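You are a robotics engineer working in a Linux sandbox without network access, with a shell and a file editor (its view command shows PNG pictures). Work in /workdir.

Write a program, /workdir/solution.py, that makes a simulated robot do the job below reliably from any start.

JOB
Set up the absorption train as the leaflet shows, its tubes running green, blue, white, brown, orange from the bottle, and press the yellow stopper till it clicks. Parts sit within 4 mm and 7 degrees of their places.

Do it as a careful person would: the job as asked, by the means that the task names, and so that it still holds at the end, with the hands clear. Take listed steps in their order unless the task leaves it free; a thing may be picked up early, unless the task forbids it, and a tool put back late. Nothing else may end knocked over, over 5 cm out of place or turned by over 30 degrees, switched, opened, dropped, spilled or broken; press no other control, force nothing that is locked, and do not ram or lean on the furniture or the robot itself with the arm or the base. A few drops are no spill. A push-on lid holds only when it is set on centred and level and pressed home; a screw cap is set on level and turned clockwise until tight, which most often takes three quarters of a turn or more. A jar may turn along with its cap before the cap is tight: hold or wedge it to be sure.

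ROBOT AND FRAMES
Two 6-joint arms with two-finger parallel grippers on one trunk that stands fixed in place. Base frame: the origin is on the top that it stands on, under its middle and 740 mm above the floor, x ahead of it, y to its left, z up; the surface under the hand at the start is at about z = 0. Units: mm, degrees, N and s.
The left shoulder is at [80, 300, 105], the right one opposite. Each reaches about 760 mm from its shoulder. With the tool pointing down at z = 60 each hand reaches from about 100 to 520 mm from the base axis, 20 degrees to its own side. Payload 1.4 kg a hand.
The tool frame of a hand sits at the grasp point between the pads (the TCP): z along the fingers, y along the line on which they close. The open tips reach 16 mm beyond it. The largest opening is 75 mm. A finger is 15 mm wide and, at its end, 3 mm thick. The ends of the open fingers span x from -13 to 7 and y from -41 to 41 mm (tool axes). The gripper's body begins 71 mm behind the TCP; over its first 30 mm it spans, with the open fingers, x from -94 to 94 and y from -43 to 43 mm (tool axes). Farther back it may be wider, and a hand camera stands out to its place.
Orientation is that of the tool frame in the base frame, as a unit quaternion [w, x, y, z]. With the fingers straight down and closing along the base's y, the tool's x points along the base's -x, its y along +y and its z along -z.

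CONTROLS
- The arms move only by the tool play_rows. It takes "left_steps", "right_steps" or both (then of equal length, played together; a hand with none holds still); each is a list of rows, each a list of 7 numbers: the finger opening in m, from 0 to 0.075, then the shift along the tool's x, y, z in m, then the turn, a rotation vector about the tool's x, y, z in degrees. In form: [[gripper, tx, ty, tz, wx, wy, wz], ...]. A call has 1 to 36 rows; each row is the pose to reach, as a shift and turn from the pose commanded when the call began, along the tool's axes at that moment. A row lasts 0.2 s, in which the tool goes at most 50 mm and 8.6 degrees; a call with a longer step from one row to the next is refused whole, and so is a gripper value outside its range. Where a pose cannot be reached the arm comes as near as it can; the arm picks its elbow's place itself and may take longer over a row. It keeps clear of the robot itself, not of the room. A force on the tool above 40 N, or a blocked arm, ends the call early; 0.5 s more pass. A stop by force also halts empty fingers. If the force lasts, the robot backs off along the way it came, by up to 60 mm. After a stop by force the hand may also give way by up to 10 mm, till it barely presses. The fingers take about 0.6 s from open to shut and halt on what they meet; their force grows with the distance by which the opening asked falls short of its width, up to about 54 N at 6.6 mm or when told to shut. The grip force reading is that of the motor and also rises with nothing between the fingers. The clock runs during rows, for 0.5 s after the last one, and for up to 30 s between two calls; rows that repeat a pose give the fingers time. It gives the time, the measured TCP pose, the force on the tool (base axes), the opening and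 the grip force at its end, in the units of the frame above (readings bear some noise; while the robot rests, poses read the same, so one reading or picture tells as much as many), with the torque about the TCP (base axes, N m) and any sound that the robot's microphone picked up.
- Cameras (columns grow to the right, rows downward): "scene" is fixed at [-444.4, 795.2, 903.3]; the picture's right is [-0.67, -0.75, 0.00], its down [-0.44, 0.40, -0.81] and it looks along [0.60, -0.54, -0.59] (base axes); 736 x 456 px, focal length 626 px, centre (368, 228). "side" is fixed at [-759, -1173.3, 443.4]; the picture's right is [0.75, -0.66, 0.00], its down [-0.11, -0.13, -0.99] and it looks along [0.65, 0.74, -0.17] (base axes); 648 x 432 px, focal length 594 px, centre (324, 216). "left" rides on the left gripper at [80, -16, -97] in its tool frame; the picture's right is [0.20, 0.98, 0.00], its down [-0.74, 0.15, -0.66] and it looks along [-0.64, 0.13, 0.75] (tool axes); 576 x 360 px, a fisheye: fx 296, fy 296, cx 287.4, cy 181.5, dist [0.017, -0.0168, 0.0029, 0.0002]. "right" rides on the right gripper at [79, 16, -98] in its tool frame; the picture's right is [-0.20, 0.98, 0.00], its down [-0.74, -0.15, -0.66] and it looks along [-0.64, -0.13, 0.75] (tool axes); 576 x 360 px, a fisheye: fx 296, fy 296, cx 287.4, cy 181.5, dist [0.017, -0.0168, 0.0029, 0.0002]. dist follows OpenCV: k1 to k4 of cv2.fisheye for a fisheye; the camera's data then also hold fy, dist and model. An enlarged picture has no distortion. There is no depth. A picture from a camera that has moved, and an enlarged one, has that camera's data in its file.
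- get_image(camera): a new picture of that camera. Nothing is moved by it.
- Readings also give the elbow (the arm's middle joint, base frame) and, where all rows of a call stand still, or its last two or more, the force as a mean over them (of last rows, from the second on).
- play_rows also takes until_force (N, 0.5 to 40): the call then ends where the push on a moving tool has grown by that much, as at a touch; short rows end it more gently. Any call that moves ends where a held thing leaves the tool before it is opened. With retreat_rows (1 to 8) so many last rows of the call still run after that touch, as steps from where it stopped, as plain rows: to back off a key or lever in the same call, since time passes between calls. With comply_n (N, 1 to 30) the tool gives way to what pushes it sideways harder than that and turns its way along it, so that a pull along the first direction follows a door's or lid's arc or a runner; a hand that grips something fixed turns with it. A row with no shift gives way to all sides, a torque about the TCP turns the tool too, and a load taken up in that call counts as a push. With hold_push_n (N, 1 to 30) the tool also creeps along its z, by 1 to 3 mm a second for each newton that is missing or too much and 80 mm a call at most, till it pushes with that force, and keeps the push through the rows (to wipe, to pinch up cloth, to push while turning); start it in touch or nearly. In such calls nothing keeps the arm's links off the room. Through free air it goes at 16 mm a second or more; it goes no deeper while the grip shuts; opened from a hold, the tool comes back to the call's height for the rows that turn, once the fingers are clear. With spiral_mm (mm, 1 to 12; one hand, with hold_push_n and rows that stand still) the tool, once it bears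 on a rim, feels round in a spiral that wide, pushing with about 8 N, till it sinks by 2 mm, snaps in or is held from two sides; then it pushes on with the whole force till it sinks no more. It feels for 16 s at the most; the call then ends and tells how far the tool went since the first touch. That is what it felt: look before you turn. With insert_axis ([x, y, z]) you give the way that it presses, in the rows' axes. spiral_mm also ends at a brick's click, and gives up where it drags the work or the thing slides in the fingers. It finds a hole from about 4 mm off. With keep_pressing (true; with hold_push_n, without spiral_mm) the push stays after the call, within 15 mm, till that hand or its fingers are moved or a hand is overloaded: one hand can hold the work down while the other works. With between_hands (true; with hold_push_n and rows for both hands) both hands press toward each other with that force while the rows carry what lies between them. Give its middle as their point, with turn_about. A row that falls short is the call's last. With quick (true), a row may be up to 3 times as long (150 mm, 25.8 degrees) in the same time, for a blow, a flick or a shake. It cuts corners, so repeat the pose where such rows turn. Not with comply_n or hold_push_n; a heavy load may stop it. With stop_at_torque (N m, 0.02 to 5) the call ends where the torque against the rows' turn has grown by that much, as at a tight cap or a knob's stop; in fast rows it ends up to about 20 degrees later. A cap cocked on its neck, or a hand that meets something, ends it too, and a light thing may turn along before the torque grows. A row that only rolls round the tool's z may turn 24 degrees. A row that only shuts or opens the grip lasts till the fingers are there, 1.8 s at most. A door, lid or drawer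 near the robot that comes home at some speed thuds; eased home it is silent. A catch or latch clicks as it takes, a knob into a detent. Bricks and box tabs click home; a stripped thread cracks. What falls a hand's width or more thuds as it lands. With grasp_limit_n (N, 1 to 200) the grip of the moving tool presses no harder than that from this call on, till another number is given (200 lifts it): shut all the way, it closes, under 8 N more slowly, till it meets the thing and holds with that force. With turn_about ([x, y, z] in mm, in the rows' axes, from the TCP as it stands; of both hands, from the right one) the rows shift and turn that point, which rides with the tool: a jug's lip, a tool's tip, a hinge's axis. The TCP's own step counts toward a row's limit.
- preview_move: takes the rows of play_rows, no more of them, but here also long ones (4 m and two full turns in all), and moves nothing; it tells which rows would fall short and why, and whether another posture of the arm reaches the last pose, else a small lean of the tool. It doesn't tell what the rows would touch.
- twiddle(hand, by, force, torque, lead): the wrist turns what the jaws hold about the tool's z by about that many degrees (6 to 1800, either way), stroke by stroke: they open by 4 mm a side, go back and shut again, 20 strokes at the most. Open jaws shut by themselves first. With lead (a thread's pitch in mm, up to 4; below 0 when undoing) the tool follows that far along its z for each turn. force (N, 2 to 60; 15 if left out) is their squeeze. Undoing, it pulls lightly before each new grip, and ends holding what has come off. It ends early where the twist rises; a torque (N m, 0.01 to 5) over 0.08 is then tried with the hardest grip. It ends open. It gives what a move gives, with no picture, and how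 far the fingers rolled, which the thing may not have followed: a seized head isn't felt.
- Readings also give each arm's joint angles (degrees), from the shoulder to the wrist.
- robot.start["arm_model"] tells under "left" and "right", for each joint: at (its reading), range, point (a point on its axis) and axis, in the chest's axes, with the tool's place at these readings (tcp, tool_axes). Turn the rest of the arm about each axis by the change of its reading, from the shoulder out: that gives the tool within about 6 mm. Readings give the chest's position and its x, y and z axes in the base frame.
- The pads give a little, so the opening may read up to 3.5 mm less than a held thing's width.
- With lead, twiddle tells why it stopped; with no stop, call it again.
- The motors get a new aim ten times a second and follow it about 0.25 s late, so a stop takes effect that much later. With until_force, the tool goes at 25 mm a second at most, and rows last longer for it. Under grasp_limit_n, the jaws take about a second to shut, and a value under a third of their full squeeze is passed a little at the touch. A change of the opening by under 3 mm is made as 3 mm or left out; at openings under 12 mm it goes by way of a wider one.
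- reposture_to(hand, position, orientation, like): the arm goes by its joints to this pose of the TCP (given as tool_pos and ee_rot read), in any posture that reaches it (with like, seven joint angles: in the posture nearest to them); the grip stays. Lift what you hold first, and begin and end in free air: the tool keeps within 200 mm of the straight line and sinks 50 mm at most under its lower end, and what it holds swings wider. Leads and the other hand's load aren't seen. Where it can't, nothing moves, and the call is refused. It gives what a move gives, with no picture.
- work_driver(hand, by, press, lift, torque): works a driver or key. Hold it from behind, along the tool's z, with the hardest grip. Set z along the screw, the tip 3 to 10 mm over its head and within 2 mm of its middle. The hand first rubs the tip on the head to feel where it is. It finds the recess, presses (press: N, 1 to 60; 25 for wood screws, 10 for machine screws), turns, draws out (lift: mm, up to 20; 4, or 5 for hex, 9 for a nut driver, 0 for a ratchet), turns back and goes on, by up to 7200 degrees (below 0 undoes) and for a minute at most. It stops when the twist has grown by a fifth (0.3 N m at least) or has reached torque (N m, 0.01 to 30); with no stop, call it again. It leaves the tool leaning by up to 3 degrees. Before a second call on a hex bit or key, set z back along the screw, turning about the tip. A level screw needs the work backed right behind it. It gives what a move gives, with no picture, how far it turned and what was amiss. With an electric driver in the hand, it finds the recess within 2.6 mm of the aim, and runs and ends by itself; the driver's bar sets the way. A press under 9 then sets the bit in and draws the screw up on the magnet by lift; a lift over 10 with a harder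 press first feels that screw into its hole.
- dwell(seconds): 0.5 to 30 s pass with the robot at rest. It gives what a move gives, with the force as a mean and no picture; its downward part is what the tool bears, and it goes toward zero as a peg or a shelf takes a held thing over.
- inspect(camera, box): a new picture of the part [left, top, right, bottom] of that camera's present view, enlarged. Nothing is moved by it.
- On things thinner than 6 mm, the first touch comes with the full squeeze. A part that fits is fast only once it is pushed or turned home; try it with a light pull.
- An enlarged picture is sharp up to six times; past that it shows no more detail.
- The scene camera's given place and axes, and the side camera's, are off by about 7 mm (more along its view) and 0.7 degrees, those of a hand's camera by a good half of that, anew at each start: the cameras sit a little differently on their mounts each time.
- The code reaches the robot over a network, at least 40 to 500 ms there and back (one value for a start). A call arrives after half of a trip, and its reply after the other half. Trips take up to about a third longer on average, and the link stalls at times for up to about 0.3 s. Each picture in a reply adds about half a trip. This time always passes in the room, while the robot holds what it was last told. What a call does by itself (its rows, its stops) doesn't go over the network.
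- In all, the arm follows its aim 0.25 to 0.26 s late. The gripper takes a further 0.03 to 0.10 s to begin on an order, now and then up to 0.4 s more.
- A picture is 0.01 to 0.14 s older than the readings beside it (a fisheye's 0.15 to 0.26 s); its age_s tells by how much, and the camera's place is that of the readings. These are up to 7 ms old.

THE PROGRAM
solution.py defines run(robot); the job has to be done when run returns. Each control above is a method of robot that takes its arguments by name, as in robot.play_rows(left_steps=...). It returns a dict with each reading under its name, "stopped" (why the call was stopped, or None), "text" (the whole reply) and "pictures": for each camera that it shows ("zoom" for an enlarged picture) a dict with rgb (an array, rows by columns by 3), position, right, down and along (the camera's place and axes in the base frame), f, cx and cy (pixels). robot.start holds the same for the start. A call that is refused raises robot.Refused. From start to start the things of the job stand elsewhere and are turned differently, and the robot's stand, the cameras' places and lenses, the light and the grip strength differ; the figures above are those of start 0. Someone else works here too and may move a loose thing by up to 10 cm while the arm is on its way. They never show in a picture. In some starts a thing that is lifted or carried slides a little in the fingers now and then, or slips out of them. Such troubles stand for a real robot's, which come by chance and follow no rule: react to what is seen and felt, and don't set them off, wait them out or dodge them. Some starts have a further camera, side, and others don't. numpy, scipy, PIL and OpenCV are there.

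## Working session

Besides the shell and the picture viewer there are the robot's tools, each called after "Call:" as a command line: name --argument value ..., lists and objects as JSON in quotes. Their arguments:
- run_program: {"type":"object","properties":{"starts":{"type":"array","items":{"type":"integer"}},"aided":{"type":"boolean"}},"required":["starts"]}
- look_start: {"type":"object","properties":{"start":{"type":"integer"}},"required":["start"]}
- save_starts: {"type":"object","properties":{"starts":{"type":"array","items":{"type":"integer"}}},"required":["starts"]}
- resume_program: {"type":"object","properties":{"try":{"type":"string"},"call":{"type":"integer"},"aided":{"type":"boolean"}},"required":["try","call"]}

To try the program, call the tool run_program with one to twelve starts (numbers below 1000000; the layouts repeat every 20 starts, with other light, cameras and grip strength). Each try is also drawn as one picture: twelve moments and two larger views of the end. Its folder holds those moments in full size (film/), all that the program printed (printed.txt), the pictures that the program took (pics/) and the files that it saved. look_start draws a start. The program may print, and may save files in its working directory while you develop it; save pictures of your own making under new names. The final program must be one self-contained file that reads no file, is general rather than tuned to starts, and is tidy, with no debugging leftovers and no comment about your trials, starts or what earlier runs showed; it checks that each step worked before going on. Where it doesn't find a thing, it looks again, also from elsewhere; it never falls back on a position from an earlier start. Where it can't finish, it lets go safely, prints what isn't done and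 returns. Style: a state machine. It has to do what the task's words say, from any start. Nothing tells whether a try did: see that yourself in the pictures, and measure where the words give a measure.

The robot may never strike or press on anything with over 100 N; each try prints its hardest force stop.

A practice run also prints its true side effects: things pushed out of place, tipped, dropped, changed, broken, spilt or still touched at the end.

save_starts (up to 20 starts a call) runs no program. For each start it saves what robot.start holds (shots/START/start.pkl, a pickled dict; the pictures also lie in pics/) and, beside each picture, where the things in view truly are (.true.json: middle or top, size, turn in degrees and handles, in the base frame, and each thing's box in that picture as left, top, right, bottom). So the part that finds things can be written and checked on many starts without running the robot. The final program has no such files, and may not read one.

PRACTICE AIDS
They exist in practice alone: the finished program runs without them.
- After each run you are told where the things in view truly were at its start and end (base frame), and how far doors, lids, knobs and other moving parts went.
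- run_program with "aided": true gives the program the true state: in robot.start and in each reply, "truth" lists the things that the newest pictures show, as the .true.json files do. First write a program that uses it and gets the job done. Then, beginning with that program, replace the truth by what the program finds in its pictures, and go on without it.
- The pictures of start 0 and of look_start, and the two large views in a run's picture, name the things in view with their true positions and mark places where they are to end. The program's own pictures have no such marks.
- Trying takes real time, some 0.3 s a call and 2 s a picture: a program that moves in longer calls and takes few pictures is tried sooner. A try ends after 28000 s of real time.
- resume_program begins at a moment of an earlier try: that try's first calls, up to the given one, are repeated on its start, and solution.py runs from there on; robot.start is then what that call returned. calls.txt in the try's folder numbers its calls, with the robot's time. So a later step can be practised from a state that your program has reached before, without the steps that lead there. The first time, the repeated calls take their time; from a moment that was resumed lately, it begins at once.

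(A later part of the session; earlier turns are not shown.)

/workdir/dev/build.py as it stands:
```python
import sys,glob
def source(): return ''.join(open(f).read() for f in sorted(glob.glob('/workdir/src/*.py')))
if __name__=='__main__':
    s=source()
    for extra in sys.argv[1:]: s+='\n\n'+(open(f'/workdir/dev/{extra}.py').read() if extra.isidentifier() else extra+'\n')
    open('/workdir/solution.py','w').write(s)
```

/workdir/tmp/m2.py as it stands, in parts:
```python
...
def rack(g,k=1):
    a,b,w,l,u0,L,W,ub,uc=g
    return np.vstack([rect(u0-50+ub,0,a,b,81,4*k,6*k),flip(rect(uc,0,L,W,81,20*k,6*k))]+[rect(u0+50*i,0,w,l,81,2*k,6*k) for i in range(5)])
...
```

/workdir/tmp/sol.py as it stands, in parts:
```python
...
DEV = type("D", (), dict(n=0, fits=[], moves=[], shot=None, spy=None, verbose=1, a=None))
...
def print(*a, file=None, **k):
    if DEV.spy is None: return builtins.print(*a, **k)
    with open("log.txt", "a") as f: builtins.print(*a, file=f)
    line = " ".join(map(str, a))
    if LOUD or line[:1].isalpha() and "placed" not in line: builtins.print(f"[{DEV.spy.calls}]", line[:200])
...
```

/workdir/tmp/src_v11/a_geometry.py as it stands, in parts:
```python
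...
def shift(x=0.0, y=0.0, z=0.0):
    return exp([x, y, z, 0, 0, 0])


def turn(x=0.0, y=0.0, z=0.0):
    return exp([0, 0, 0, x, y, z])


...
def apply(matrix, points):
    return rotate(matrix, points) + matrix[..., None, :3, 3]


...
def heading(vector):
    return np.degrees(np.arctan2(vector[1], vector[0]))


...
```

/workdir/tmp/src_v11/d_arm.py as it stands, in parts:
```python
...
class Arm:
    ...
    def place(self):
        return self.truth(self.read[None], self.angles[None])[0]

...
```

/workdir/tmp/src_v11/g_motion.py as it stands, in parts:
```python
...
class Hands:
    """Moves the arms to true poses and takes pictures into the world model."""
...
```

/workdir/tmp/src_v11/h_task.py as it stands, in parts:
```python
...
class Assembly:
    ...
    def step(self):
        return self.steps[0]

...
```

View /workdir/runs/060_start163/film.png

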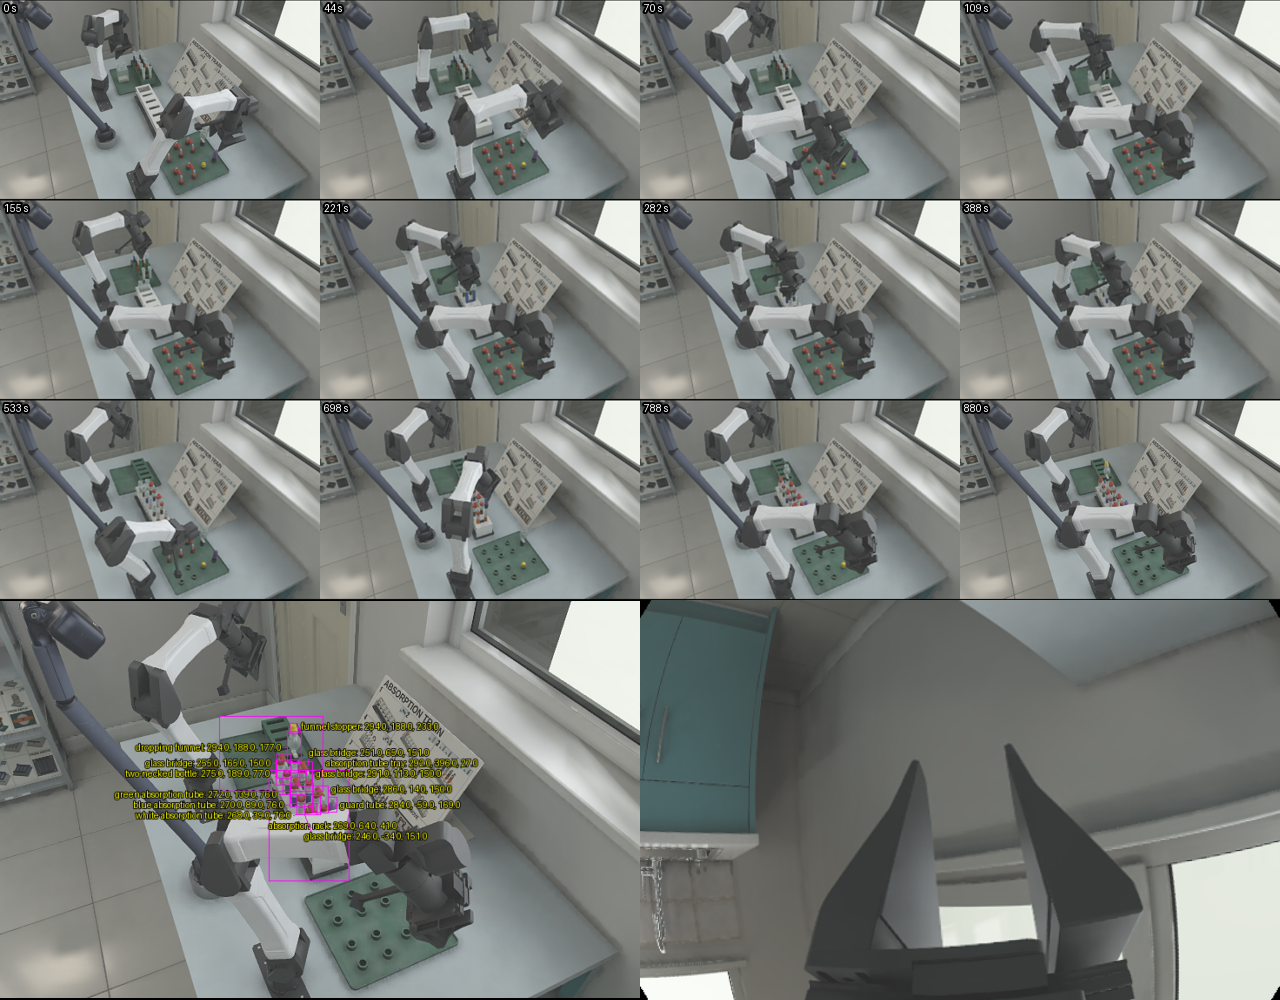

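```bash
cd /workdir && cat > tmp/final_check.py <<'E'
import numpy as np
# rack; bottle; 5 tubes; 5 bridges (bottle end first); guard; funnel; stopper : x y z yaw
D={
160:"319 65 41 -92;324 190 77 -92;322 140 76 -92;319 90 76 -92;318 40 76 -92;316 -10 76 -92;314 -60 76 -92;304 166 150 -93;338 115 151 86;299 66 150 -89;337 14 150 -92;297 -33 151 -92;335 -58 169 -95;344 189 177 -93;344 189 233 90",
161:"318 67 41 -94;326 192 77 -93;323 142 76 -94;320 92 76 -94;317 42 76 -94;313 -8 76 -94;310 -58 76 -94;306 168 150 -93;341 116 150 86;300 69 150 -93;335 15 150 -94;293 -32 151 -93;330 -58 169 -94;346 191 177 -92;346 191 233 85",
162:"298 64 41 -92;301 189 77 -92;300 139 76 -92;299 89 76 -92;297 39 76 -91;296 -11 76 -92;295 -61 76 -92;282 164 150 -92;318 113 151 90;279 64 150 -91;316 14 150 -91;277 -34 151 -90;316 -59 169 -89;321 188 177 -91;321 188 233 87",
163:"269 64 41 -93;275 189 77 -93;272 139 76 -93;270 89 76 -93;268 39 76 -93;265 -11 76 -93;263 -61 76 -93;255 165 150 -93;291 113 150 88;251 65 151 -93;286 14 150 87;246 -34 151 -93;284 -59 169 -91;294 188 177 -91;294 188 233 88",
164:"264 55 41 -90;263 180 77 -90;263 130 76 -89;264 80 76 -89;265 30 76 -90;265 -20 76 -90;265 -69 76 -90;244 155 150 -90;282 106 150 90;245 56 150 -88;285 5 150 -90;247 -44 151 -90;286 -68 169 -87;282 180 177 -89;282 180 233 92",
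165:"252 16 41 -92;257 141 77 -92;255 91 76 -92;253 40 76 -92;251 -10 76 -92;249 -59 76 -92;247 -109 76 -92;237 116 150 -93;273 65 150 88;234 17 150 -92;270 -35 150 87;230 -83 151 -91;268 -108 169 -91;276 139 177 -88;276 139 233 90",
166:"263 101 41 -94;272 226 77 -94;268 176 76 -94;264 126 76 -94;261 76 76 -94;257 27 76 -94;254 -23 76 -94;251 202 150 -95;285 150 150 -95;242 102 150 -94;278 50 150 -95;236 4 150 -92;273 -23 169 -93;292 224 177 -96;292 224 233 86",
167:"268 158 41 -96;281 282 77 -96;276 233 76 -96;270 183 76 -96;265 133 76 -96;260 84 76 -96;255 34 76 -96;261 259 150 -95;293 206 150 -96;250 160 151 -97;283 107 150 -96;240 62 151 -96;276 35 169 -97;301 280 177 -97;301 280 233 85",
168:"213 -35 41 -86;204 90 77 -86;208 40 76 -86;211 -10 76 -86;215 -60 76 -86;218 -109 76 -86;221 -159 76 -86;187 64 150 -87;228 17 150 94;194 -36 150 -85;236 -83 150 94;202 -135 151 -85;243 -157 169 -83;223 91 177 -82;223 91 233 93",
169:"314 145 41 -91;315 270 77 -91;314 221 76 -91;314 170 76 -90;313 120 76 -91;313 70 76 -90;313 20 76 -91;296 246 150 -91;333 195 150 -90;294 145 150 -93;332 94 150 -88;294 45 150 -91;332 19 169 -94;335 270 177 -94;335 270 233 88",
}
names="bottle green blue white brown orange b0 b1 b2 b3 b4 guard funnel stopper".split()
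nom=[((i-2.5)*50,0,77 if i==0 else 76) for i in range(6)]+[((i-2)*50,19 if i%2 else -19,150) for i in range(5)]+[(125,19,169),(-125,19,177),(-125,19,233)]
for s,t in D.items():
    a=np.array([[float(v) for v in r.split()] for r in t.split(';')])
    r=a[0]; p=a[1:]
    # the rack's yaw is given to a degree only: refine it from the vessels
    d=p[5,:2]-p[0,:2]; yaw=np.arctan2(d[1],d[0]); yaw=np.clip(yaw,np.radians(r[3]-.5),np.radians(r[3]+.5))
    R=np.array([[np.cos(yaw),-np.sin(yaw)],[np.sin(yaw),np.cos(yaw)]])
    loc=np.c_[(p[:,:2]-r[:2])@R,p[:,2]]
    e=np.linalg.norm(loc-np.array(nom),axis=1)
    y=np.abs((p[:,3]-np.degrees(yaw)+90)%180-90)
    print(s,'worst mm %.1f (%s)'%(e.max(),names[e.argmax()]),'worst yaw %.1f (%s)'%(y.max(),names[y.argmax()]),'guard %.1f'%e[11])
E
python3 tmp/final_check.py; md5sum solution.py runs/060_start169/solution.py; ls runs/060_start169/film runs/060_start169/pics | tail -5
```

```text
160 worst mm 3.3 (guard) worst yaw 3.3 (b2) guard 3.3
161 worst mm 1.5 (b3) worst yaw 1.7 (funnel) guard 1.4
162 worst mm 3.3 (guard) worst yaw 2.5 (guard) guard 3.3
163 worst mm 3.4 (guard) worst yaw 1.7 (guard) guard 3.4
164 worst mm 2.7 (guard) worst yaw 2.5 (guard) guard 2.7
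165 worst mm 2.6 (guard) worst yaw 4.3 (funnel) guard 2.6
166 worst mm 2.1 (b2) worst yaw 2.1 (b4) guard 2.0
167 worst mm 3.9 (guard) worst yaw 1.0 (b2) guard 3.9
168 worst mm 2.9 (guard) worst yaw 4.1 (funnel) guard 2.9
169 worst mm 1.2 (green) worst yaw 3.5 (guard) guard 0.8
7a518dcef87e7f57f82f465741fa9a88  solution.py
7a518dcef87e7f57f82f465741fa9a88  runs/060_start169/solution.py
663_zoom.png
666_zoom.json
666_zoom.png
685_zoom.json
685_zoom.png
```

```bash
cd /workdir && cat >> tmp/final_check.py <<'E'
print()
np.set_printoptions(linewidth=200,precision=1,suppress=True)
E=[]
for s,t in D.items():
    a=np.array([[float(v) for v in r.split()] for r in t.split(';')])
    r=a[0]; p=a[1:]
    d=p[5,:2]-p[0,:2]; yaw=np.arctan2(d[1],d[0]); yaw=np.clip(yaw,np.radians(r[3]-.5),np.radians(r[3]+.5))
    R=np.array([[np.cos(yaw),-np.sin(yaw)],[np.sin(yaw),np.cos(yaw)]])
    E.append(np.c_[(p[:,:2]-r[:2])@R,p[:,2]]-np.array(nom))
E=np.array(E)
for i,n in enumerate(names): print('%-8s'%n,'along',E[:,i,0],'across',E[:,i,1])
E
python3 tmp/final_check.py | tail -15; cat tmp/o11.py; cat tmp/o12.py; cat dev/tail.py; ls shots | head -3; cat shots/0/pics/*scene*.true.json | head -c 2500
```

```text
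bottle   along [-0.1 -0.3 -0.  -0.1 -0.  -0.1 -0.3  0.3 -0.3 -0. ] across [-0.  -0.  -0.3  0.   0.  -0.  -0.   0.  -0.5 -0.1]
green    along [-0.1 -0.2 -0.  -0.1 -0.  -0.1 -0.2 -0.4 -0.2 -1. ] across [-0.   0.2  0.  -0.6 -0.4 -0.  -0.4  0.1  0.1 -0.7]
blue     along [ 0.  -0.1 -0.  -0.   0.   1.  -0.  -0.1 -0.1  0. ] across [-1.   0.4  0.3 -0.2  0.2  0.  -0.8 -0.6 -0.3 -0.2]
white    along [0.  0.  0.  0.  0.  1.  0.1 0.2 0.1 0. ] across [ 0.   0.6 -0.3  0.2  0.8  0.  -0.2 -0.4  0.3 -0.8]
brown    along [ 0.1  0.2  0.   0.1  0.   0.1 -0.8 -0.6 -0.8  0. ] across [ 0.  -0.2 -0.  -0.4  0.4  0.  -0.6 -0.2 -0.1 -0.3]
orange   along [ 0.1  0.3  0.   0.1 -1.   0.1 -0.7 -0.3 -0.7  0. ] across [ 0.   0.   0.3 -0.   0.   0.  -0.  -0.  -0.5  0.1]
b0       along [-0.3 -0.   0.5 -0.2 -0.2  0.7  0.1  0.3 -0.5 -0.8] across [-0.   0.6  0.4  0.2 -0.2  0.  -0.3  1.5 -0.2  0.1]
b1       along [-0.7 -0.4  0.5  0.  -0.9  0.2 -0.5 -0.3 -0.9 -0.2] across [-2.   0.8 -0.3  0.6 -0.6  0.  -0.6  0.9 -0.5 -0.4]
b2       along [-0.2 -0.8  0.5 -0.1 -1.2 -0.3  0.5 -0.1 -0.3  0.2] across [-1.   0.9  0.   1.   0.   1.  -2.   0.9 -0.  -1. ]
b3       along [ 0.2  0.8 -0.5 -0.9  0.2  0.2 -0.2 -0.8 -0.5  0.8] across [ 1.   1.3  0.3  0.4  1.6  1.  -0.4  1.2  0.7 -0.6]
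b4       along [-1.2  0.4 -1.5 -1.  -1.1 -0.2 -1.3 -1.6 -1.   0.2] across [ 0.9  0.4  0.6  0.7  1.2  1.  -0.9  1.2  1.2 -0.1]
guard    along [-2.7 -1.  -2.5 -2.9 -1.8 -1.7 -2.  -3.5 -1.2  0.8] across [ 1.9  1.   2.2  1.9  2.   1.9 -0.1  1.8  2.6  0.1]
funnel   along [ 0.1 -0.5  0.4 -0.1  0.1  1.1  0.2  0.2 -0.  -0.2] across [ 1.   1.   0.7  0.   0.   0.1  1.1  1.1 -0.4  0.9]
stopper  along [ 0.1 -0.5  0.4 -0.1  0.1  1.1  0.2  0.2 -0.  -0.2] across [ 1.   1.   0.7  0.   0.   0.1  1.1  1.1 -0.4  0.9]
import sys; sys.path.insert(0,'/workdir/dev')
from load import *
import re
np.set_printoptions(precision=1,suppress=True,linewidth=220,floatmode='fixed',sign=' ')
R=[]
for d in sorted(sum([glob.glob('runs/%03d_*'%int(r)) for r in sys.argv[1:]],[])):
    t=open(d+'/log.txt').read(); row=[]
    for st,nm in (('next','orange tube'),('carry','brown-orange bridge'),('next','brown-orange bridge'),('insert','guard tube'),('release','guard tube'),('next','guard tube')):
        n=int(re.findall(f'== {st} {nm} call (\\d+)',t)[-1]); a,_=undump(f'{d}/state{n:03d}.pkl')
        o=named(a,'orange')[0]; g=named(a,'guard')[0]; nom=a.rack.place()@shift(125,0,17)
        if st=='carry': continue
        row+=list(apply(inv(nom)@o.place(),np.array([[0,19,120.]]))[0,:2])
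        if nm=='guard tube' and st!='insert':
            gg=log(inv(o.place()@shift(0,19,108))@g.place()); row+=list(gg[[0,1,3,4]])
    row+=list(apply(inv(nom@shift(0,19,108))@g.place(),np.array([[0,0,44.]]))[0,:2])
    R.append(row); r=np.array(row); print(d[9:].ljust(9),'sock',r[:2],r[2:4],r[4:6],'rel',r[6:8],r[8:12],'end',r[12:14],r[14:18],'mid',r[18:])
R=np.array(R); print(R.mean(0)); print(R.std(0))
import sys; sys.path.insert(0,'/workdir/dev')
from load import *
import re
np.set_printoptions(precision=2,suppress=True,linewidth=220,floatmode='fixed',sign=' ')
for run in sys.argv[1:]:
  for nm in ORDER:
    R=[]
    for d in sorted(glob.glob('runs/%03d_*'%int(run))):
        t=open(d+'/log.txt').read(); row=[]
        for st in ('release','next'):
            n=int(re.findall(f'== {st} {nm} tube call (\\d+)',t)[-1]); a,_=undump(f'{d}/state{n:03d}.pkl')
            keep=a if st=='release' else keep; v=log(inv(a.rack.place()@keep.step.seat.local)@[x for x in a.world.things if x.name==nm+' tube'][0].place()@shift(z=50)); row+=list(v[[0,1,3,4]])
        a=keep
        n=int(re.findall(f'== next guard tube call (\\d+)',t)[-1]); b,_=undump(f'{d}/state{n:03d}.pkl')
        o=[x for x in b.world.things if x.name==nm+' tube'][0]
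        row+=list(log(inv(a.step.seat.local)@o.local@shift(z=50))[[0,1,3,4]])
        row+=[heading((inv(a.step.target())@a.step.part.place()@a.step.grasp)[:3,2])]
        R.append(row)
    R=np.array(R); m=R.mean(0); s=R.std(0); print(run,nm.ljust(6),'held',m[:4],'free',m[4:8],'end',m[8:12],'sd',s[8:12],'az %.0f'%m[12])
# ---- development hooks
import pickle, time, os, io, traceback
np.set_printoptions(precision=1, suppress=True, linewidth=200)
SHARED = {n: v for n, v in list(globals().items()) if isinstance(v, Shape)}
SHARED.update({f"grip{n}{i}": g for n, s in list(SHARED.items()) for i, g in enumerate(GRIPS.get(s, []))})
class _P(pickle.Pickler):
    def persistent_id(s, o):
        if isinstance(o, Spy): return "robot"
        if isinstance(o, (Shape, Grip)):
            for n, v in SHARED.items():
                if v is o: return n
        if isinstance(o, State): return "state:" + o.name
        if isinstance(o, type) and globals().get(o.__name__) is o: return "class:" + o.__name__
    def reducer_override(s, o):
        if isinstance(o, Shot): return (Shot, (o.picture,))
        return NotImplemented
class _U(pickle.Unpickler):
    robot = None
    def persistent_load(s, n):
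        if n == "robot": return s.robot
        if n.startswith("state:"): return State[n[6:]]
        if n.startswith("class:"): return globals()[n[6:]]
        return SHARED[n]
def dump(o, name):
    with open(name, "wb") as f: _P(f).dump(o)
def undump(name, robot=None):
    u = _U(open(name, "rb")); u.robot = robot; return u.load()
class Spy:
    def __init__(s, robot): s.robot, s.start, s.Refused, s.calls, s.truth, s.time = robot, robot.start, robot.Refused, 0, {}, 0
    def __getattr__(s, n):
        f = getattr(s.robot, n)
        def call(**k):
            s.calls += 1
            r = f(**k); s.last = r; s.time = r.get("time", s.time)
            if r.get("truth"): s.truth = r["truth"]
            return r
        return call
DEV = type("D", (), dict(n=0, fits=[], moves=[], shot=None, spy=None, verbose=1, a=None))
_shot = Shot.__init__
def shot_init(s, p): _shot(s, p); s.picture = p
Shot.__init__ = shot_init
def draw(world, arm, shot, fits):
    im = shot.rgb.copy()
    for t, share, anywhere in fits:
        v = world.view(arm, t); E = world.edges(shot, t, v, world.screens(arm, t) if t in world.things else [], anywhere)
        if len(E) == 0: continue
        u, n = shot.project(v, E); d, c = shot.edges_near(u, n, E[:, 6:], 2)
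        for p, ok in zip(u, (c * np.exp(-d * d)).max(1)):
            cv2.circle(im, (int(p[0] * 16), int(p[1] * 16)), 10, (0, 255, 255) if ok > 0.4 else (255, 0, 255) if share else (255, 0, 0), -1, cv2.LINE_AA, 4)
    return np.ascontiguousarray(im[::-1, ::-1])
_pic = Hands.picture
def picture(s, arm, focus=None):
    shot = _pic(s, arm, focus); DEV.n = DEV.spy.calls; DEV.fits = []
    dump((DEV.a, arm, shot), f"look{DEV.n:03d}.pkl"); return shot
Hands.picture = picture
_loc = World.locate
def locate(s, arm, shot, thing, anywhere=False, **k):
    before = s.view(arm, thing); t = time.time(); r = _loc(s, arm, shot, thing, anywhere, **k)
    if DEV.spy is None: return r
    DEV.fits.append((thing, r, anywhere)); d = log(inv(before) @ s.view(arm, thing))
    print(f"    [{DEV.n}] {arm.name[0]} {thing.name} {r:.2f} d={d}" + (f" {time.time()-t:.0f}s" if time.time() - t > 1 else ""))
    im = draw(s, arm, shot, DEV.fits)
    cv2.putText(im, f"{DEV.n} " + " ".join(f"{t.name[:6]}:{r:.2f}" for t, r, _ in DEV.fits), (3, 14), 0, 0.45, (255, 255, 0), 1, cv2.LINE_AA)
    cv2.imwrite(f"o{DEV.n:03d}.jpg", im[..., ::-1], [1, 92]); return r
World.locate = locate
_play = Hands.play
def play(s, arm, commands, **k):
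    goal = commands[-1]; start = arm.read; r = _play(s, arm, commands, **k); last = DEV.spy.last; arm.force = np.array(last[arm.name + "_ft_force"])
    DEV.moves.append((DEV.spy.calls, arm.name, goal, arm.read, arm.force, r))
    extra = {a: b for a, b in last.items() if not any(w in a for w in ("left", "right", "chest", "pictures", "text", "time", "truth", "so far")) and b}
    if extra: builtins.print(f"[{DEV.spy.calls}]", DEV.a.state.name, str(extra)[:150])
    if DEV.verbose or not r or extra:
        print(f"  ({DEV.spy.calls}) {arm.name[0]} n={len(commands)} at {arm.place()[:3, 3]} lag {difference(goal, arm.read)} F {arm.force} w {arm.width} g {last[arm.name + '_gripper_force']}", k or "", "" if r else "SHORT " + str([a for a in last if "reach" in a]), extra or "")
    return r
Hands.play = play
def wrap(name):
    f = getattr(Assembly, name)
    def g(s):
        if DEV.spy is None: return f(s)
        dump((s, DEV.spy.calls), f"state{DEV.spy.calls:03d}.pkl")
        print(f"== {name} {s.step.part.name if s.steps else ''} call {DEV.spy.calls} t={DEV.spy.time}")
        if STOP_AT and s.steps and STOP_AT(s, name): return State.DONE
        r = f(s)
        if name == "approach" and s.step.grip is not None:
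            z = (s.step.part.place() @ s.step.grasp)[:3, 2]; print(f"   grasp az {heading(z):.0f} tilt {angle(z, np.array([0, 0, -1])):.0f} point {s.step.grip.point}")
        return r
    setattr(Assembly, name, g)
for st in State:
    if st is not State.DONE: wrap(st.name.lower())
RESUME, STOP_AT, AFTER = None, None, None
import builtins
def print(*a, file=None, **k):
    if DEV.spy is None: return builtins.print(*a, **k)
    with open("log.txt", "a") as f: builtins.print(*a, file=f)
    line = " ".join(map(str, a))
    if LOUD or line[:1].isalpha() and "placed" not in line: builtins.print(f"[{DEV.spy.calls}]", line[:200])
LOUD = False
def trace(*a): print(' ', *[round(float(x), 1) if isinstance(x, float) else x for x in a])
def run(robot):
    DEV.spy = spy = Spy(robot)
    try:
        if RESUME:
            a, spy.calls = undump(RESUME, spy)
        else:
            a = Assembly(spy)
        DEV.a = a
        if "experiment" in globals(): experiment(a)
        else: a.run()
        if AFTER: AFTER(a)
    except Exception: builtins.print(traceback.format_exc()[-700:])
    pickle.dump(DEV.moves, open("moves.pkl", "wb"))
    print("real", time.process_time())
def _after(name, f):
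    g0 = getattr(Assembly, name)
    def g(s, *a, **k):
        r = g0(s, *a, **k)
        if DEV.spy is not None: f(s, r)
        return r
    setattr(Assembly, name, g)
for _n in ("tip_in", "peck_in", "lower_in", "insert"): _after(_n, lambda s, r, n=_n: trace(n, r, s.height()))
_after("check", lambda s, r: trace(f"{s.step.part.name} placed", difference(s.step.target(), s.step.part.place()).round(1)))
_fw = find_way
def find_way(arm, goal, space, points, margin):
    t = time.process_time(); r = _fw(arm, goal, space, points, margin)
    if DEV.spy is not None: trace("way", margin, r and len(r), "%.1fs" % (time.process_time() - t), space.clearance(np.array([arm.place(), goal]), points))
    return r
0
1
10
{"time_s": 0.0, "things": [{"name": "absorption rack", "centre": [319.0, 65.0, 41.0], "size": [324.0, 100.0, 81.0], "yaw": -92.0, "tilt": 0, "foot_top_z": [0.0, 81.0], "box": [313, 206, 456, 315]}, {"name": "two-necked bottle", "centre": [265.0, 389.0, 64.0], "size": [40.0, 62.0, 120.0], "yaw": -88.0, "tilt": 0, "foot_top_z": [4.0, 124.0], "box": [257, 303, 297, 372]}, {"name": "green absorption tube", "centre": [388.0, 348.0, 63.0], "size": [21.0, 58.0, 122.0], "yaw": -88.0, "tilt": 1, "foot_top_z": [2.0, 125.0], "box": [242, 260, 268, 304]}, {"name": "blue absorption tube", "centre": [382.0, 486.0, 63.0], "size": [21.0, 58.0, 122.0], "yaw": -88.0, "tilt": 1, "foot_top_z": [2.0, 125.0], "box": [178, 294, 207, 342]}, {"name": "white absorption tube", "centre": [390.0, 302.0, 63.0], "size": [21.0, 58.0, 122.0], "yaw": -88.0, "tilt": 1, "foot_top_z": [2.0, 125.0], "box": [261, 249, 287, 293]}, {"name": "brown absorption tube", "centre": [384.0, 440.0, 63.0], "size": [21.0, 58.0, 122.0], "yaw": -88.0, "tilt": 1, "foot_top_z": [2.0, 125.0], "box": [200, 282, 228, 329]}, {"name":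 "orange absorption tube", "centre": [386.0, 394.0, 63.0], "size": [21.0, 58.0, 122.0], "yaw": -88.0, "tilt": 1, "foot_top_z": [2.0, 125.0], "box": [222, 271, 249, 317]}, {"name": "glass bridge", "centre": [270.0, -202.0, 30.0], "size": [69.0, 19.0, 50.0], "yaw": -90.0, "tilt": 0, "foot_top_z": [5.0, 56.0], "box": [473, 209, 495, 232]}, {"name": "glass bridge", "centre": [270.0, -318.0, 30.0], "size": [69.0, 19.0, 50.0], "yaw": -90.0, "tilt": 0, "foot_top_z": [5.0, 56.0], "box": [504, 191, 525, 213]}, {"name": "glass bridge", "centre": [330.0, -202.0, 30.0], "size": [69.0, 19.0, 50.0], "yaw": -90.0, "tilt": 0, "foot_top_z": [5.0, 56.0], "box": [454, 199, 476, 221]}, {"name": "glass bridge", "centre": [330.0, -318.0, 30.0], "size": [69.0, 19.0, 50.0], "yaw": -90.0, "tilt": 0, "foot_top_z": [5.0, 56.0], "box": [485, 181, 506, 202]}, {"name": "glass bridge", "centre": [390.0, -202.0, 30.0], "size": [69.0, 19.0, 50.0], "yaw": -90.0, "tilt": 0, "foot_top_z": [5.0, 56.0], "box": [435, 188, 457, 210]}, {"name": "guard tube", "centre": [450.0, -310.0, 49.0], "size": [19.0, 19.0, 88.0], "yaw": -90.0, "tilt": 0, "foot_top_z": [5.0, 93.0], "box": [454, 160, 462, 181]}, {"name": "dropping funnel", "centre": [450.0, -210.0, 57.0], "size": [34.0, 34.0, 104.0], "yaw": -90.0, "tilt": 0, "foot_top_z": [5.0, 109.0], "box": [425, 159, 439, 195]}, {"name": "funnel stopper", "centre": [390.0, -318.0, 21.0],
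```

View /workdir/start0/pics/000_scene.png

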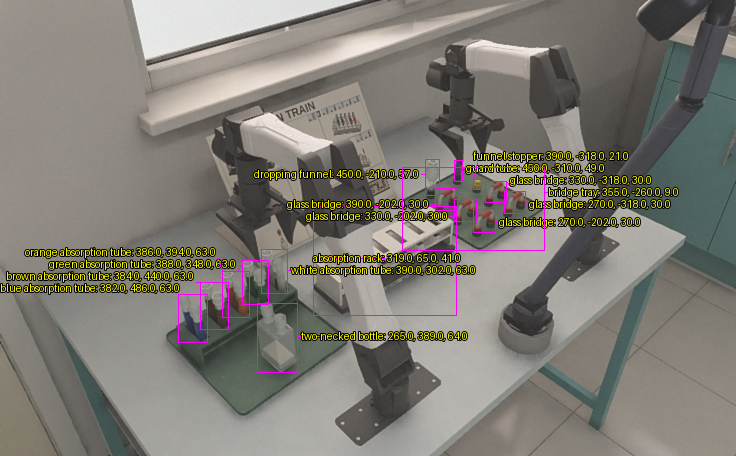

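```bash
cd /workdir && python3 dev/build.py tail && python3 tmp/o11.py 57 58 59; python3 tmp/o12.py 58 59; cp tmp/solution_clean_v11.py solution.py; cat dev/load.py
```

```text
start107  sock [-0.7 18.9] [-0.9 19.1] [-0.9 19.0] rel [-1.0 18.9] [ 0.3  1.0  0.6  0.4] end [-1.0 19.0] [-0.3 -0.0  1.5  0.4] mid [-1.2 -1.3]
start112  sock [-1.5 17.5] [-1.3 17.4] [-1.1 17.4] rel [-1.1 17.4] [-0.1  0.6  0.5  0.5] end [-1.0 17.5] [-0.3  0.6  0.6  0.2] mid [-1.7 -2.1]
start116  sock [-0.8 17.5] [-0.9 17.3] [-0.7 17.3] rel [-0.7 17.3] [-0.6  0.7  0.4  0.6] end [-0.7 17.4] [-0.4  0.6  0.7  0.1] mid [-1.3 -2.2]
start117  sock [-0.4 19.2] [  0.1  19.2] [-0.0 19.2] rel [-0.3 19.2] [ 0.0  0.7  0.7  0.7] end [-0.3 19.2] [-0.2  0.1  0.6  0.0] mid [-0.7 -0.0]
start119  sock [-0.8 19.1] [-0.9 18.9] [-1.0 18.9] rel [-1.1 18.9] [ 0.2  0.5  0.4  0.4] end [-1.0 18.9] [-0.1  1.0  0.2 -0.2] mid [-1.6  0.7]
start122  sock [-1.2 17.3] [-1.3 17.6] [-1.4 17.6] rel [-1.4 17.6] [ 0.6  0.5  0.5  0.4] end [-1.4 17.6] [-0.0  0.1 -0.7 -0.3] mid [-2.2 -1.2]
start127  sock [-1.0 19.5] [-1.0 19.3] [-1.0 19.2] rel [-1.1 19.2] [ 1.3  0.6 -0.1 -0.7] end [-1.0 19.2] [ 0.4 -0.4  1.7  0.7] mid [-0.5 -1.4]
start132  sock [-1.3 18.7] [-1.3 17.9] [-1.0 17.9] rel [-0.8 17.9] [ 0.3 -0.4 -0.5 -0.5] end [-0.8 17.9] [-0.1  0.4  0.6  0.0] mid [-1.3 -1.7]
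start136  sock [-0.8 18.7] [-0.8 19.1] [-0.8 19.0] rel [-0.9 19.0] [ 0.2 -0.1 -0.5 -0.3] end [-0.9 19.0] [ 0.2  0.6  0.1 -0.1] mid [-1.1  0.4]
start137  sock [  0.3  19.5] [  0.4  19.3] [  0.3  19.3] rel [  0.1  19.3] [ 0.1  1.0 -0.9 -0.7] end [  0.0  19.4] [-0.5  0.7  0.8 -0.2] mid [-0.6  0.7]
start139  sock [-0.9 19.0] [-1.0 18.8] [-1.0 18.8] rel [-1.0 18.8] [-0.2  0.9 -0.6 -0.0] end [-1.0 18.8] [-0.3  0.9  0.1 -0.4] mid [-1.9  0.5]
start142  sock [-1.0 19.6] [-0.9 19.4] [-0.9 19.4] rel [-0.9 19.4] [-0.7  0.9 -0.3 -0.3] end [-1.0 19.4] [-0.3  0.4  0.5 -0.3] mid [-1.8  0.5]
start110  sock [  0.3  18.8] [  0.3  18.7] [  0.3  18.7] rel [  0.1  18.7] [ 0.0  0.3 -0.6 -0.3] end [  0.0  18.8] [-0.5  0.7 -0.7 -0.5] mid [-0.8  1.1]
start131  sock [-1.3 19.2] [-1.1 19.2] [-0.9 19.2] rel [-0.9 19.1] [ 0.1 -0.3 -0.5 -0.9] end [-0.8 19.1] [-0.4 -0.0 -1.0 -0.2] mid [-1.7  0.8]
start141  sock [  0.4  19.6] [  0.0  19.5] [-0.0 19.4] rel [-0.2 19.4] [ 0.7  0.6 -0.3 -0.4] end [-0.2 19.4] [-0.2  0.2 -0.7 -0.3] mid [-0.6  1.4]
start145  sock [-0.2 19.4] [-0.2 19.1] [-0.4 19.1] rel [-0.7 19.1] [-0.1  0.8  0.0 -0.1] end [-0.8 19.2] [-0.6  0.5 -1.0 -0.4] mid [-1.9  1.6]
start149  sock [-0.9 17.5] [-0.6 17.8] [-0.3 17.7] rel [-0.3 17.7] [-0.0 -0.2 -0.4 -0.6] end [-0.3 17.8] [ 0.2  0.8  0.4 -0.1] mid [-0.3 -1.2]
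start159  sock [-0.9 19.0] [-1.0 19.3] [-0.9 19.3] rel [-1.0 19.4] [ 0.2  1.5 -0.5 -0.4] end [-1.0 19.4] [ 0.2  0.1 -0.3 -0.1] mid [-1.4  0.7]
[-0.7 18.8 -0.7 18.7 -0.6 18.7 -0.7 18.7  0.1  0.5 -0.1 -0.1 -0.7 18.7 -0.2  0.4  0.2 -0.1 -1.2 -0.2]
[ 0.6  0.8  0.5  0.7  0.5  0.7  0.4  0.7  0.4  0.5  0.5  0.5  0.4  0.7  0.3  0.4  0.8  0.3  0.6  1.2]
58 green  held [ 0.46  0.03  0.07 -0.14] free [ 0.11 -0.07 -0.08  0.06] end [ 0.05  0.21 -0.43 -0.13] sd [ 0.11  0.16  0.70  0.27] az 71
58 blue   held [ 0.31 -0.08  0.04 -0.18] free [ 0.02 -0.18  0.02 -0.40] end [-0.21  0.20 -0.47 -0.26] sd [ 0.13  0.18  0.29  0.29] az 85
58 white  held [-0.22  0.05  0.02 -0.12] free [-0.18 -0.11 -0.18  0.00] end [-0.13  0.09 -0.24 -0.08] sd [ 0.10  0.06  0.31  0.24] az 42
58 brown  held [-0.16  0.05 -0.14 -0.05] free [-0.13  0.03 -0.50 -0.28] end [-0.23  0.08 -0.65 -0.19] sd [ 0.17  0.05  0.36  0.30] az 72
58 orange held [-0.63 -0.12  0.03 -0.11] free [-0.19 -0.03 -0.15 -0.47] end [-0.21  0.12  0.13 -0.46] sd [ 0.13  0.07  0.40  0.22] az 59
59 green  held [-0.16  0.32  0.10 -0.12] free [ 0.05  0.01 -0.03  0.10] end [ 0.06  0.38 -0.11  0.05] sd [ 0.12  0.14  0.25  0.21] az 55
59 blue   held [-0.03  0.08  0.07 -0.08] free [-0.11  0.06 -0.20 -0.34] end [-0.12  0.13 -0.35 -0.19] sd [ 0.11  0.25  0.53  0.29] az 80
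59 white  held [-0.64  0.40  0.17 -0.18] free [-0.24  0.01 -0.26 -0.11] end [-0.16  0.19 -0.35 -0.20] sd [ 0.13  0.05  0.36  0.09] az 39
59 brown  held [-0.06 -0.21  0.03 -0.15] free [-0.16 -0.06 -0.08 -0.33] end [-0.21  0.30 -0.23 -0.17] sd [ 0.16  0.23  0.10  0.33] az 73
59 orange held [-0.64  0.13  0.09 -0.06] free [-0.20 -0.22 -0.12 -0.34] end [-0.25  0.10  0.13 -0.32] sd [ 0.18  0.28  0.39  0.33] az 54
import sys,types,pickle,json,time,glob,os
sys.path.insert(0,'/workdir/dev')
from build import source
open('/workdir/tmp/sol.py','w').write(source()+'\n\n'+open('/workdir/dev/tail.py').read())
sys.path.insert(0,'/workdir/tmp')
import sol
from sol import *
from PIL import Image
np.set_printoptions(precision=2,suppress=True,linewidth=200)
def overlay(world,arm,shot,things,scale=1,anywhere=False):
    im=cv2.resize(shot.rgb,None,fx=scale,fy=scale,interpolation=cv2.INTER_CUBIC)
    for t in things:
        v=world.view(arm,t); E=world.edges(shot,t,v,world.screens(arm,t) if t in world.things else [],anywhere)
        if len(E)==0: continue
        u,n=shot.project(v,E); d,c=shot.edges_near(u,n,E[:,6:],2)
        for p,ok in zip(u,(c*np.exp(-d*d)).max(1)):
            p=(p+.5)*scale-.5; cv2.circle(im,(int(p[0]*16),int(p[1]*16)),10,(0,255,255) if ok>0.4 else (255,0,255),-1,cv2.LINE_AA,4)
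    return np.ascontiguousarray(im[::-1,::-1])
def sheet(ims,cols,out='/workdir/tmp/a.png'):
    w=max(i.shape[1] for i in ims); h=max(i.shape[0] for i in ims)
    W=np.zeros((h*((len(ims)+cols-1)//cols),w*cols,3),np.uint8)
    for k,i in enumerate(ims): W[(k//cols)*h:(k//cols)*h+i.shape[0],(k%cols)*w:(k%cols)*w+i.shape[1]]=i
    Image.fromarray(W).save(out)

def rundir(r): r=str(r); return glob.glob('/workdir/runs/%03d_start%s'%(int(r.split('.')[0]),r.split('.')[1] if '.' in r else '*'))[0]
def getlook(run,n): return sol.undump(f'{rundir(run)}/look{n:03d}.pkl')
def getstate(run,n): return sol.undump(f'{rundir(run)}/state{n:03d}.pkl')[0]
def named(a,name): return [t for t in a.world.things if t.name.startswith(name)]
def fitshape(cases,make,p,steps,rounds=3,doubt=np.diag([2,2,2,1.5,1.5,1.5])**2):
    """cases: (world,arm,shot,thing); coordinate descent on shape parameters"""
    views=[w.view(a,t) for w,a,sh,t in cases]; scr=[w.screens(a,t) for w,a,sh,t in cases]
    def merit(p,keep=False):
        S=make(**p); tot=[]
        for k,(w,a,sh,t) in enumerate(cases):
            t.shape=S; at=lambda v:w.edges(sh,t,v,scr[k])
            st,_,share,n=sh.polish(lambda s:views[k]@exp(s),doubt,np.zeros(6),at); tot.append(share)
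            if keep: views[k]=views[k]@exp(st)
        return np.mean(tot)
    best=merit(p,True); steps=dict(steps)
    for r in range(rounds):
        for k,s in steps.items():
            c=[(merit({**p,k:p[k]+s*m}),m) for m in(-3,-2,-1,1,2,3)]
            v,m=max(c)
            if v>best: p[k]=round(p[k]+s*m,2); best=merit(p,True)
        steps={k:s*.6 for k,s in steps.items()}; print(round(best,3),p)
    S=make(**p); ims=[]
    for k,(w,a,sh,t) in enumerate(cases):
        t.shape=S; t.local=t.local@inv(w.view(a,t))@views[k]; ims.append(overlay(w,a,sh,[t]))
    return ims
```

```bash
cd /workdir && for d in runs/059_*; do echo $d; grep -E "^== (approach|carry|insert|release|check|next) (guard tube|brown-orange bridge)" $d/log.txt | tr '\n' ';' | sed 's/== //g; s/ t=[0-9.]*//g'; echo; done; grep -A32 "== insert guard" runs/059_start145/log.txt | cut -c1-190; ls dev
```

```text
runs/059_start110
approach brown-orange bridge call 411;carry brown-orange bridge call 425;insert brown-orange bridge call 428;release brown-orange bridge call 444;check brown-orange bridge call 448;next brown-orange bridge call 449;approach guard tube call 449;carry guard tube call 463;insert guard tube call 466;release guard tube call 478;check guard tube call 482;next guard tube call 483;
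runs/059_start131
approach brown-orange bridge call 403;carry brown-orange bridge call 417;insert brown-orange bridge call 420;release brown-orange bridge call 431;check brown-orange bridge call 435;next brown-orange bridge call 436;approach guard tube call 436;carry guard tube call 452;insert guard tube call 455;release guard tube call 465;check guard tube call 469;next guard tube call 470;
runs/059_start141
approach brown-orange bridge call 396;carry brown-orange bridge call 408;insert brown-orange bridge call 411;release brown-orange bridge call 425;check brown-orange bridge call 429;next brown-orange bridge call 430;approach guard tube call 430;carry guard tube call 446;insert guard tube call 449;release guard tube call 467;check guard tube call 471;next guard tube call 472;
runs/059_start145
approach brown-orange bridge call 398;carry brown-orange bridge call 408;insert brown-orange bridge call 411;release brown-orange bridge call 421;check brown-orange bridge call 425;next brown-orange bridge call 426;approach guard tube call 426;carry guard tube call 442;insert guard tube call 445;release guard tube call 455;check guard tube call 459;next guard tube call 460;
runs/059_start149
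approach brown-orange bridge call 433;carry brown-orange bridge call 448;insert brown-orange bridge call 451;release brown-orange bridge call 469;check brown-orange bridge call 473;next brown-orange bridge call 474;approach guard tube call 474;carry guard tube call 486;insert guard tube call 489;release guard tube call 507;check guard tube call 511;next guard tube call 512;
runs/059_start159
approach brown-orange bridge call 428;carry brown-orange bridge call 441;insert brown-orange bridge call 444;release brown-orange bridge call 463;check brown-orange bridge call 467;next brown-orange bridge call 468;approach guard tube call 468;carry guard tube call 487;insert guard tube call 490;release guard tube call 500;check guard tube call 504;next guard tube call 505;
== insert guard tube call 445 t=625.1
  (446) r n=3 at [ 264.5 -107.9  217.4] lag [ 0.2 -0.3  0.1  0.1 -0.2  0.1] F [ 0.8 -0.4  1.4] w 16.7 g 40.7   
  (447) r n=1 at [ 264.5 -108.   217.4] lag [ 0.2 -0.4  0.1  0.1 -0.2  0.1] F [-0.1 -0.4  0.4] w 16.7 g 41.2   
    [448] r rack 0.89 d=[-0.  -0.4  0.1 -0.1  0.  -0. ]
    [448] r orange tube 0.89 d=[-0.1  0.  -0.1  0.   0.1  0.2]
    [448] r guard tube 0.72 d=[-0.   0.   0.   0.1  0.  -0.2]
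  (449) r n=3 at [ 264.2 -108.2  205.9] lag [ 0.1 -0.7 -0.9 -0.3  0.3 -0.2] F [-0.1  0.9  1.4] w 16.7 g 41.1   
  (450) r n=1 at [ 264.2 -108.2  205.9] lag [ 0.1 -0.7 -0.9 -0.3  0.3 -0.2] F [0.7 0.9 0.3] w 16.7 g 40.9   
  (451) r n=5 at [ 264.3 -107.3  191.4] lag [ 0.3  0.1  2.5 -0.1  0.1 -0.3] F [1.2 0.6 2.9] w 16.7 g 41.0   
  lower_in True 0.4
  (452) r n=1 at [ 264.9 -106.7  190.6] lag [ 0.9  0.6  6.7  0.3 -0.6 -0.2] F [-0.3 -0.3  4.7] w 16.7 g 41.4   
  (453) r n=1 at [ 265.  -107.   190.8] lag [ 1.   0.3  6.8  0.2 -0.5 -0.2] F [ 0.4 -0.1  5.1] w 16.7 g 41.1   
    [454] r rack 0.87 d=[ 0.  -0.4 -0.1 -0.1  0.  -0. ]
    [454] r orange tube 0.73 d=[-0.1  0.1  0.2 -0.3 -0.2  0.1]
    [454] r guard tube 0.68 d=[ 0.1 -0.1  0.  -0.2 -0.1 -0.1]
  (455) r n=2 at [ 265.1 -107.5  190.9] lag [ 1.  -0.1  0.8  0.2 -0.7 -0.2] F [-1.1 -0.6 -0.9] w 16.7 g 40.7   
  insert State.RELEASE -0.1
== release guard tube call 455 t=635.3
  (456) r n=1 at [ 265.2 -107.1  191. ] lag [ 0.2 -0.2  1.2 -0.1 -0.1 -0.2] F [0.9 0.7 0.5] w 16.7 g 40.5   
  (457) r n=3 at [ 265.4 -107.3  191. ] lag [ 0.4 -0.4  1.2 -0.1 -0.1 -0.2] F [ 0.  -0.3  0.7] w 33.7 g 0.0   
  (458) r n=5 at [ 265.2 -107.7  226.4] lag [-0.2 -0.5 -0.6  0.1 -0.1  0.1] F [-0.6 -1.6 -1. ] w 33.7 g 0.1   
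  (459) r n=1 at [ 265.2 -107.6  226.4] lag [-0.2 -0.5 -0.6  0.1 -0.1  0.1] F [ 0.1 -0.8 -1.6] w 33.7 g 0.1   
== check guard tube call 459 t=640.0
    [460] r rack 0.94 d=[ 0.8  0.2  0.2 -0.1 -0.1 -0.2]
    [460] r orange tube 0.82 d=[-0.1 -0.3  0.4 -0.3 -0.2 -0.1]
    [460] r guard tube 0.66 d=[-0.6  0.7 -0.9 -1.  -0.4  0.6]
  guard tube placed [ 0.5  0.5 -0.8 -0.4  1.   0.6]
== next guard tube call 460 t=640.0
== approach funnel call 460 t=640.0
  way 22 4 2.6s [21.2 11.3]
  (461) r n=21 at [ 402.2 -255.9  107.9] lag [ 0.8  0.7  0.2 -0.   0.  -0.2] F [2.6 0.2 0.5] w 49.7 g 0.0   
  (462) r n=1 at [ 402.2 -256.3  107.8] lag [ 0.8  0.3  0.1 -0.   0.  -0.2] F [ 1.4 -0.4 -0.1] w 49.7 g 0.0   
    [463] r tray 0.84 d=[ 1.   0.8  0.9 -0.1 -0.2  0. ]
base.py
build.py
dry.py
events.py
exp.py
kin.py
lay.py
load.py
m.py
mont.py
p.py
replay.py
shares.py
sub.py
tail.py
vis.py
```

```bash
cd /workdir && cat > dev/gt.py <<'E'
_look = Hands.look
def look(s, arm, things, focus=None):
    r = _look(s, arm, things, focus)
    T = DEV.spy.truth; T = T.get("things", T) if isinstance(T, dict) else T
    if isinstance(T, dict): T = [t for v in T.values() if isinstance(v, list) for t in v]
    a = DEV.a
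    if a.steps and any(w in a.step.part.name for w in ("orange", "guard", "funnel")):
        by = {}
        for t in T:
            if isinstance(t, dict): by.setdefault(t["name"], []).append(t)
        if "absorption rack" in by:
            k = by["absorption rack"][0]; R = inv(shift(*k["centre"][:2]) @ turn(z=heading(a.rack.place()[:3, 0])))
            out = []
            for name, nom in (("brown absorption tube", (75, 0, 76)), ("orange absorption tube", (125, 0, 76)), ("glass bridge", (100, -19, 150)), ("guard tube", (125, 19, 169))):
                for t in by.get(name, []):
                    d = apply(R, np.array([t["centre"]], float))[0] - nom
                    if norm(d) < 9: out.append(f"{name[:6]} {d} t{t['tilt']} s{t['size']}")
            print("  GT", a.state.name, a.step.part.name[:12], " | ".join(out))
    return r
Hands.look = look
E
python3 dev/build.py tail gt && python3 - <<'E'
import pickle
s=pickle.load(open('/workdir/shots/0/start.pkl','rb')); print([k for k in s]); 
E
grep -n "truth" dev/*.py | head
```

```text
['stopped', 'text', 'time', 'left_tool_pos', 'left_ee_rot', 'left_ft_force', 'left_torque', 'left_width', 'left_gripper_force', 'left_joint angles', 'left_elbow', 'right_tool_pos', 'right_ee_rot', 'right_ft_force', 'right_torque', 'right_width', 'right_gripper_force', 'right_joint angles', 'right_elbow', 'chest position', 'chest axes', 'pictures', 'arm_model']
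dev/dry.py:9:    """an Assembly whose survey is taken from the truth, without moving"""
dev/gt.py:4:    T = DEV.spy.truth; T = T.get("things", T) if isinstance(T, dict) else T
dev/tail.py:29:    def __init__(s, robot): s.robot, s.start, s.Refused, s.calls, s.truth, s.time = robot, robot.start, robot.Refused, 0, {}, 0
dev/tail.py:35:            if r.get("truth"): s.truth = r["truth"]
dev/tail.py:70:    extra = {a: b for a, b in last.items() if not any(w in a for w in ("left", "right", "chest", "pictures", "text", "time", "truth", "so far")) and b}
```

Call:
run_program --starts '[167]' --aided true

```text
start 167: the program ran to its end; ended at 844 s after 591 calls; force stops 0; side effects: none; picture: runs/061_start167/film.png
truly, at the start (base frame, mm): absorption rack middle [268.0, 158.0, 41.0], turned -96.0 degrees; two-necked bottle middle [222.0, 478.0, 64.0], turned -92.0 degrees; green absorption tube middle [342.0, 429.0, 63.0], turned -92.0 degrees; blue absorption tube middle [345.0, 566.0, 63.0], turned -92.0 degrees; white absorption tube middle [340.0, 383.0, 63.0], turned -92.0 degrees; brown absorption tube middle [344.0, 520.0, 63.0], turned -92.0 degrees; orange absorption tube middle [343.0, 474.0, 63.0], turned -92.0 degrees; glass bridge middle [220.0, -102.0, 30.0], turned -90.0 degrees; glass bridge middle [220.0, -218.0, 30.0], turned -90.0 degrees; glass bridge middle [280.0, -102.0, 30.0], turned -90.0 degrees; glass bridge middle [280.0, -218.0, 30.0], turned -90.0 degrees; glass bridge middle [340.0, -102.0, 30.0], turned -90.0 degrees; guard tube middle [400.0, -210.0, 49.0], turned -90.0 degrees; dropping funnel middle [400.0, -110.0, 57.0], turned -90.0 degrees; funnel stopper middle [340.0, -218.0, 21.0], turned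 90.0 degrees; bridge tray middle [305.0, -160.0, 9.0], turned -90.0 degrees
truly, at the end (base frame, mm): absorption rack middle [268.0, 158.0, 41.0], turned -96.0 degrees; two-necked bottle middle [281.0, 283.0, 77.0], turned -96.0 degrees; green absorption tube middle [276.0, 233.0, 76.0], turned -96.0 degrees; blue absorption tube middle [271.0, 183.0, 76.0], turned -96.0 degrees; white absorption tube middle [265.0, 133.0, 76.0], turned -96.0 degrees; brown absorption tube middle [260.0, 84.0, 76.0], turned -96.0 degrees; orange absorption tube middle [255.0, 34.0, 76.0], turned -96.0 degrees; glass bridge middle [259.0, 260.0, 150.0], turned -96.0 degrees; glass bridge middle [292.0, 206.0, 150.0], turned -96.0 degrees; glass bridge middle [249.0, 161.0, 150.0], turned -96.0 degrees; glass bridge middle [282.0, 107.0, 150.0], turned -96.0 degrees; glass bridge middle [240.0, 61.0, 151.0], turned -94.0 degrees; guard tube middle [276.0, 34.0, 169.0], turned -97.0 degrees; dropping funnel middle [300.0, 281.0, 177.0], turned -99.0 degrees; funnel stopper middle [300.0, 281.0, 233.0], turned 83.0 degrees; absorption tube tray middle [292.0, 476.0, 27.0], turned -92.0 degrees
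[359] insert: the bottle-green bridge doesn't go in
[583] PRESS {'heard': 'snap'}
[591] real 133.456201021
```

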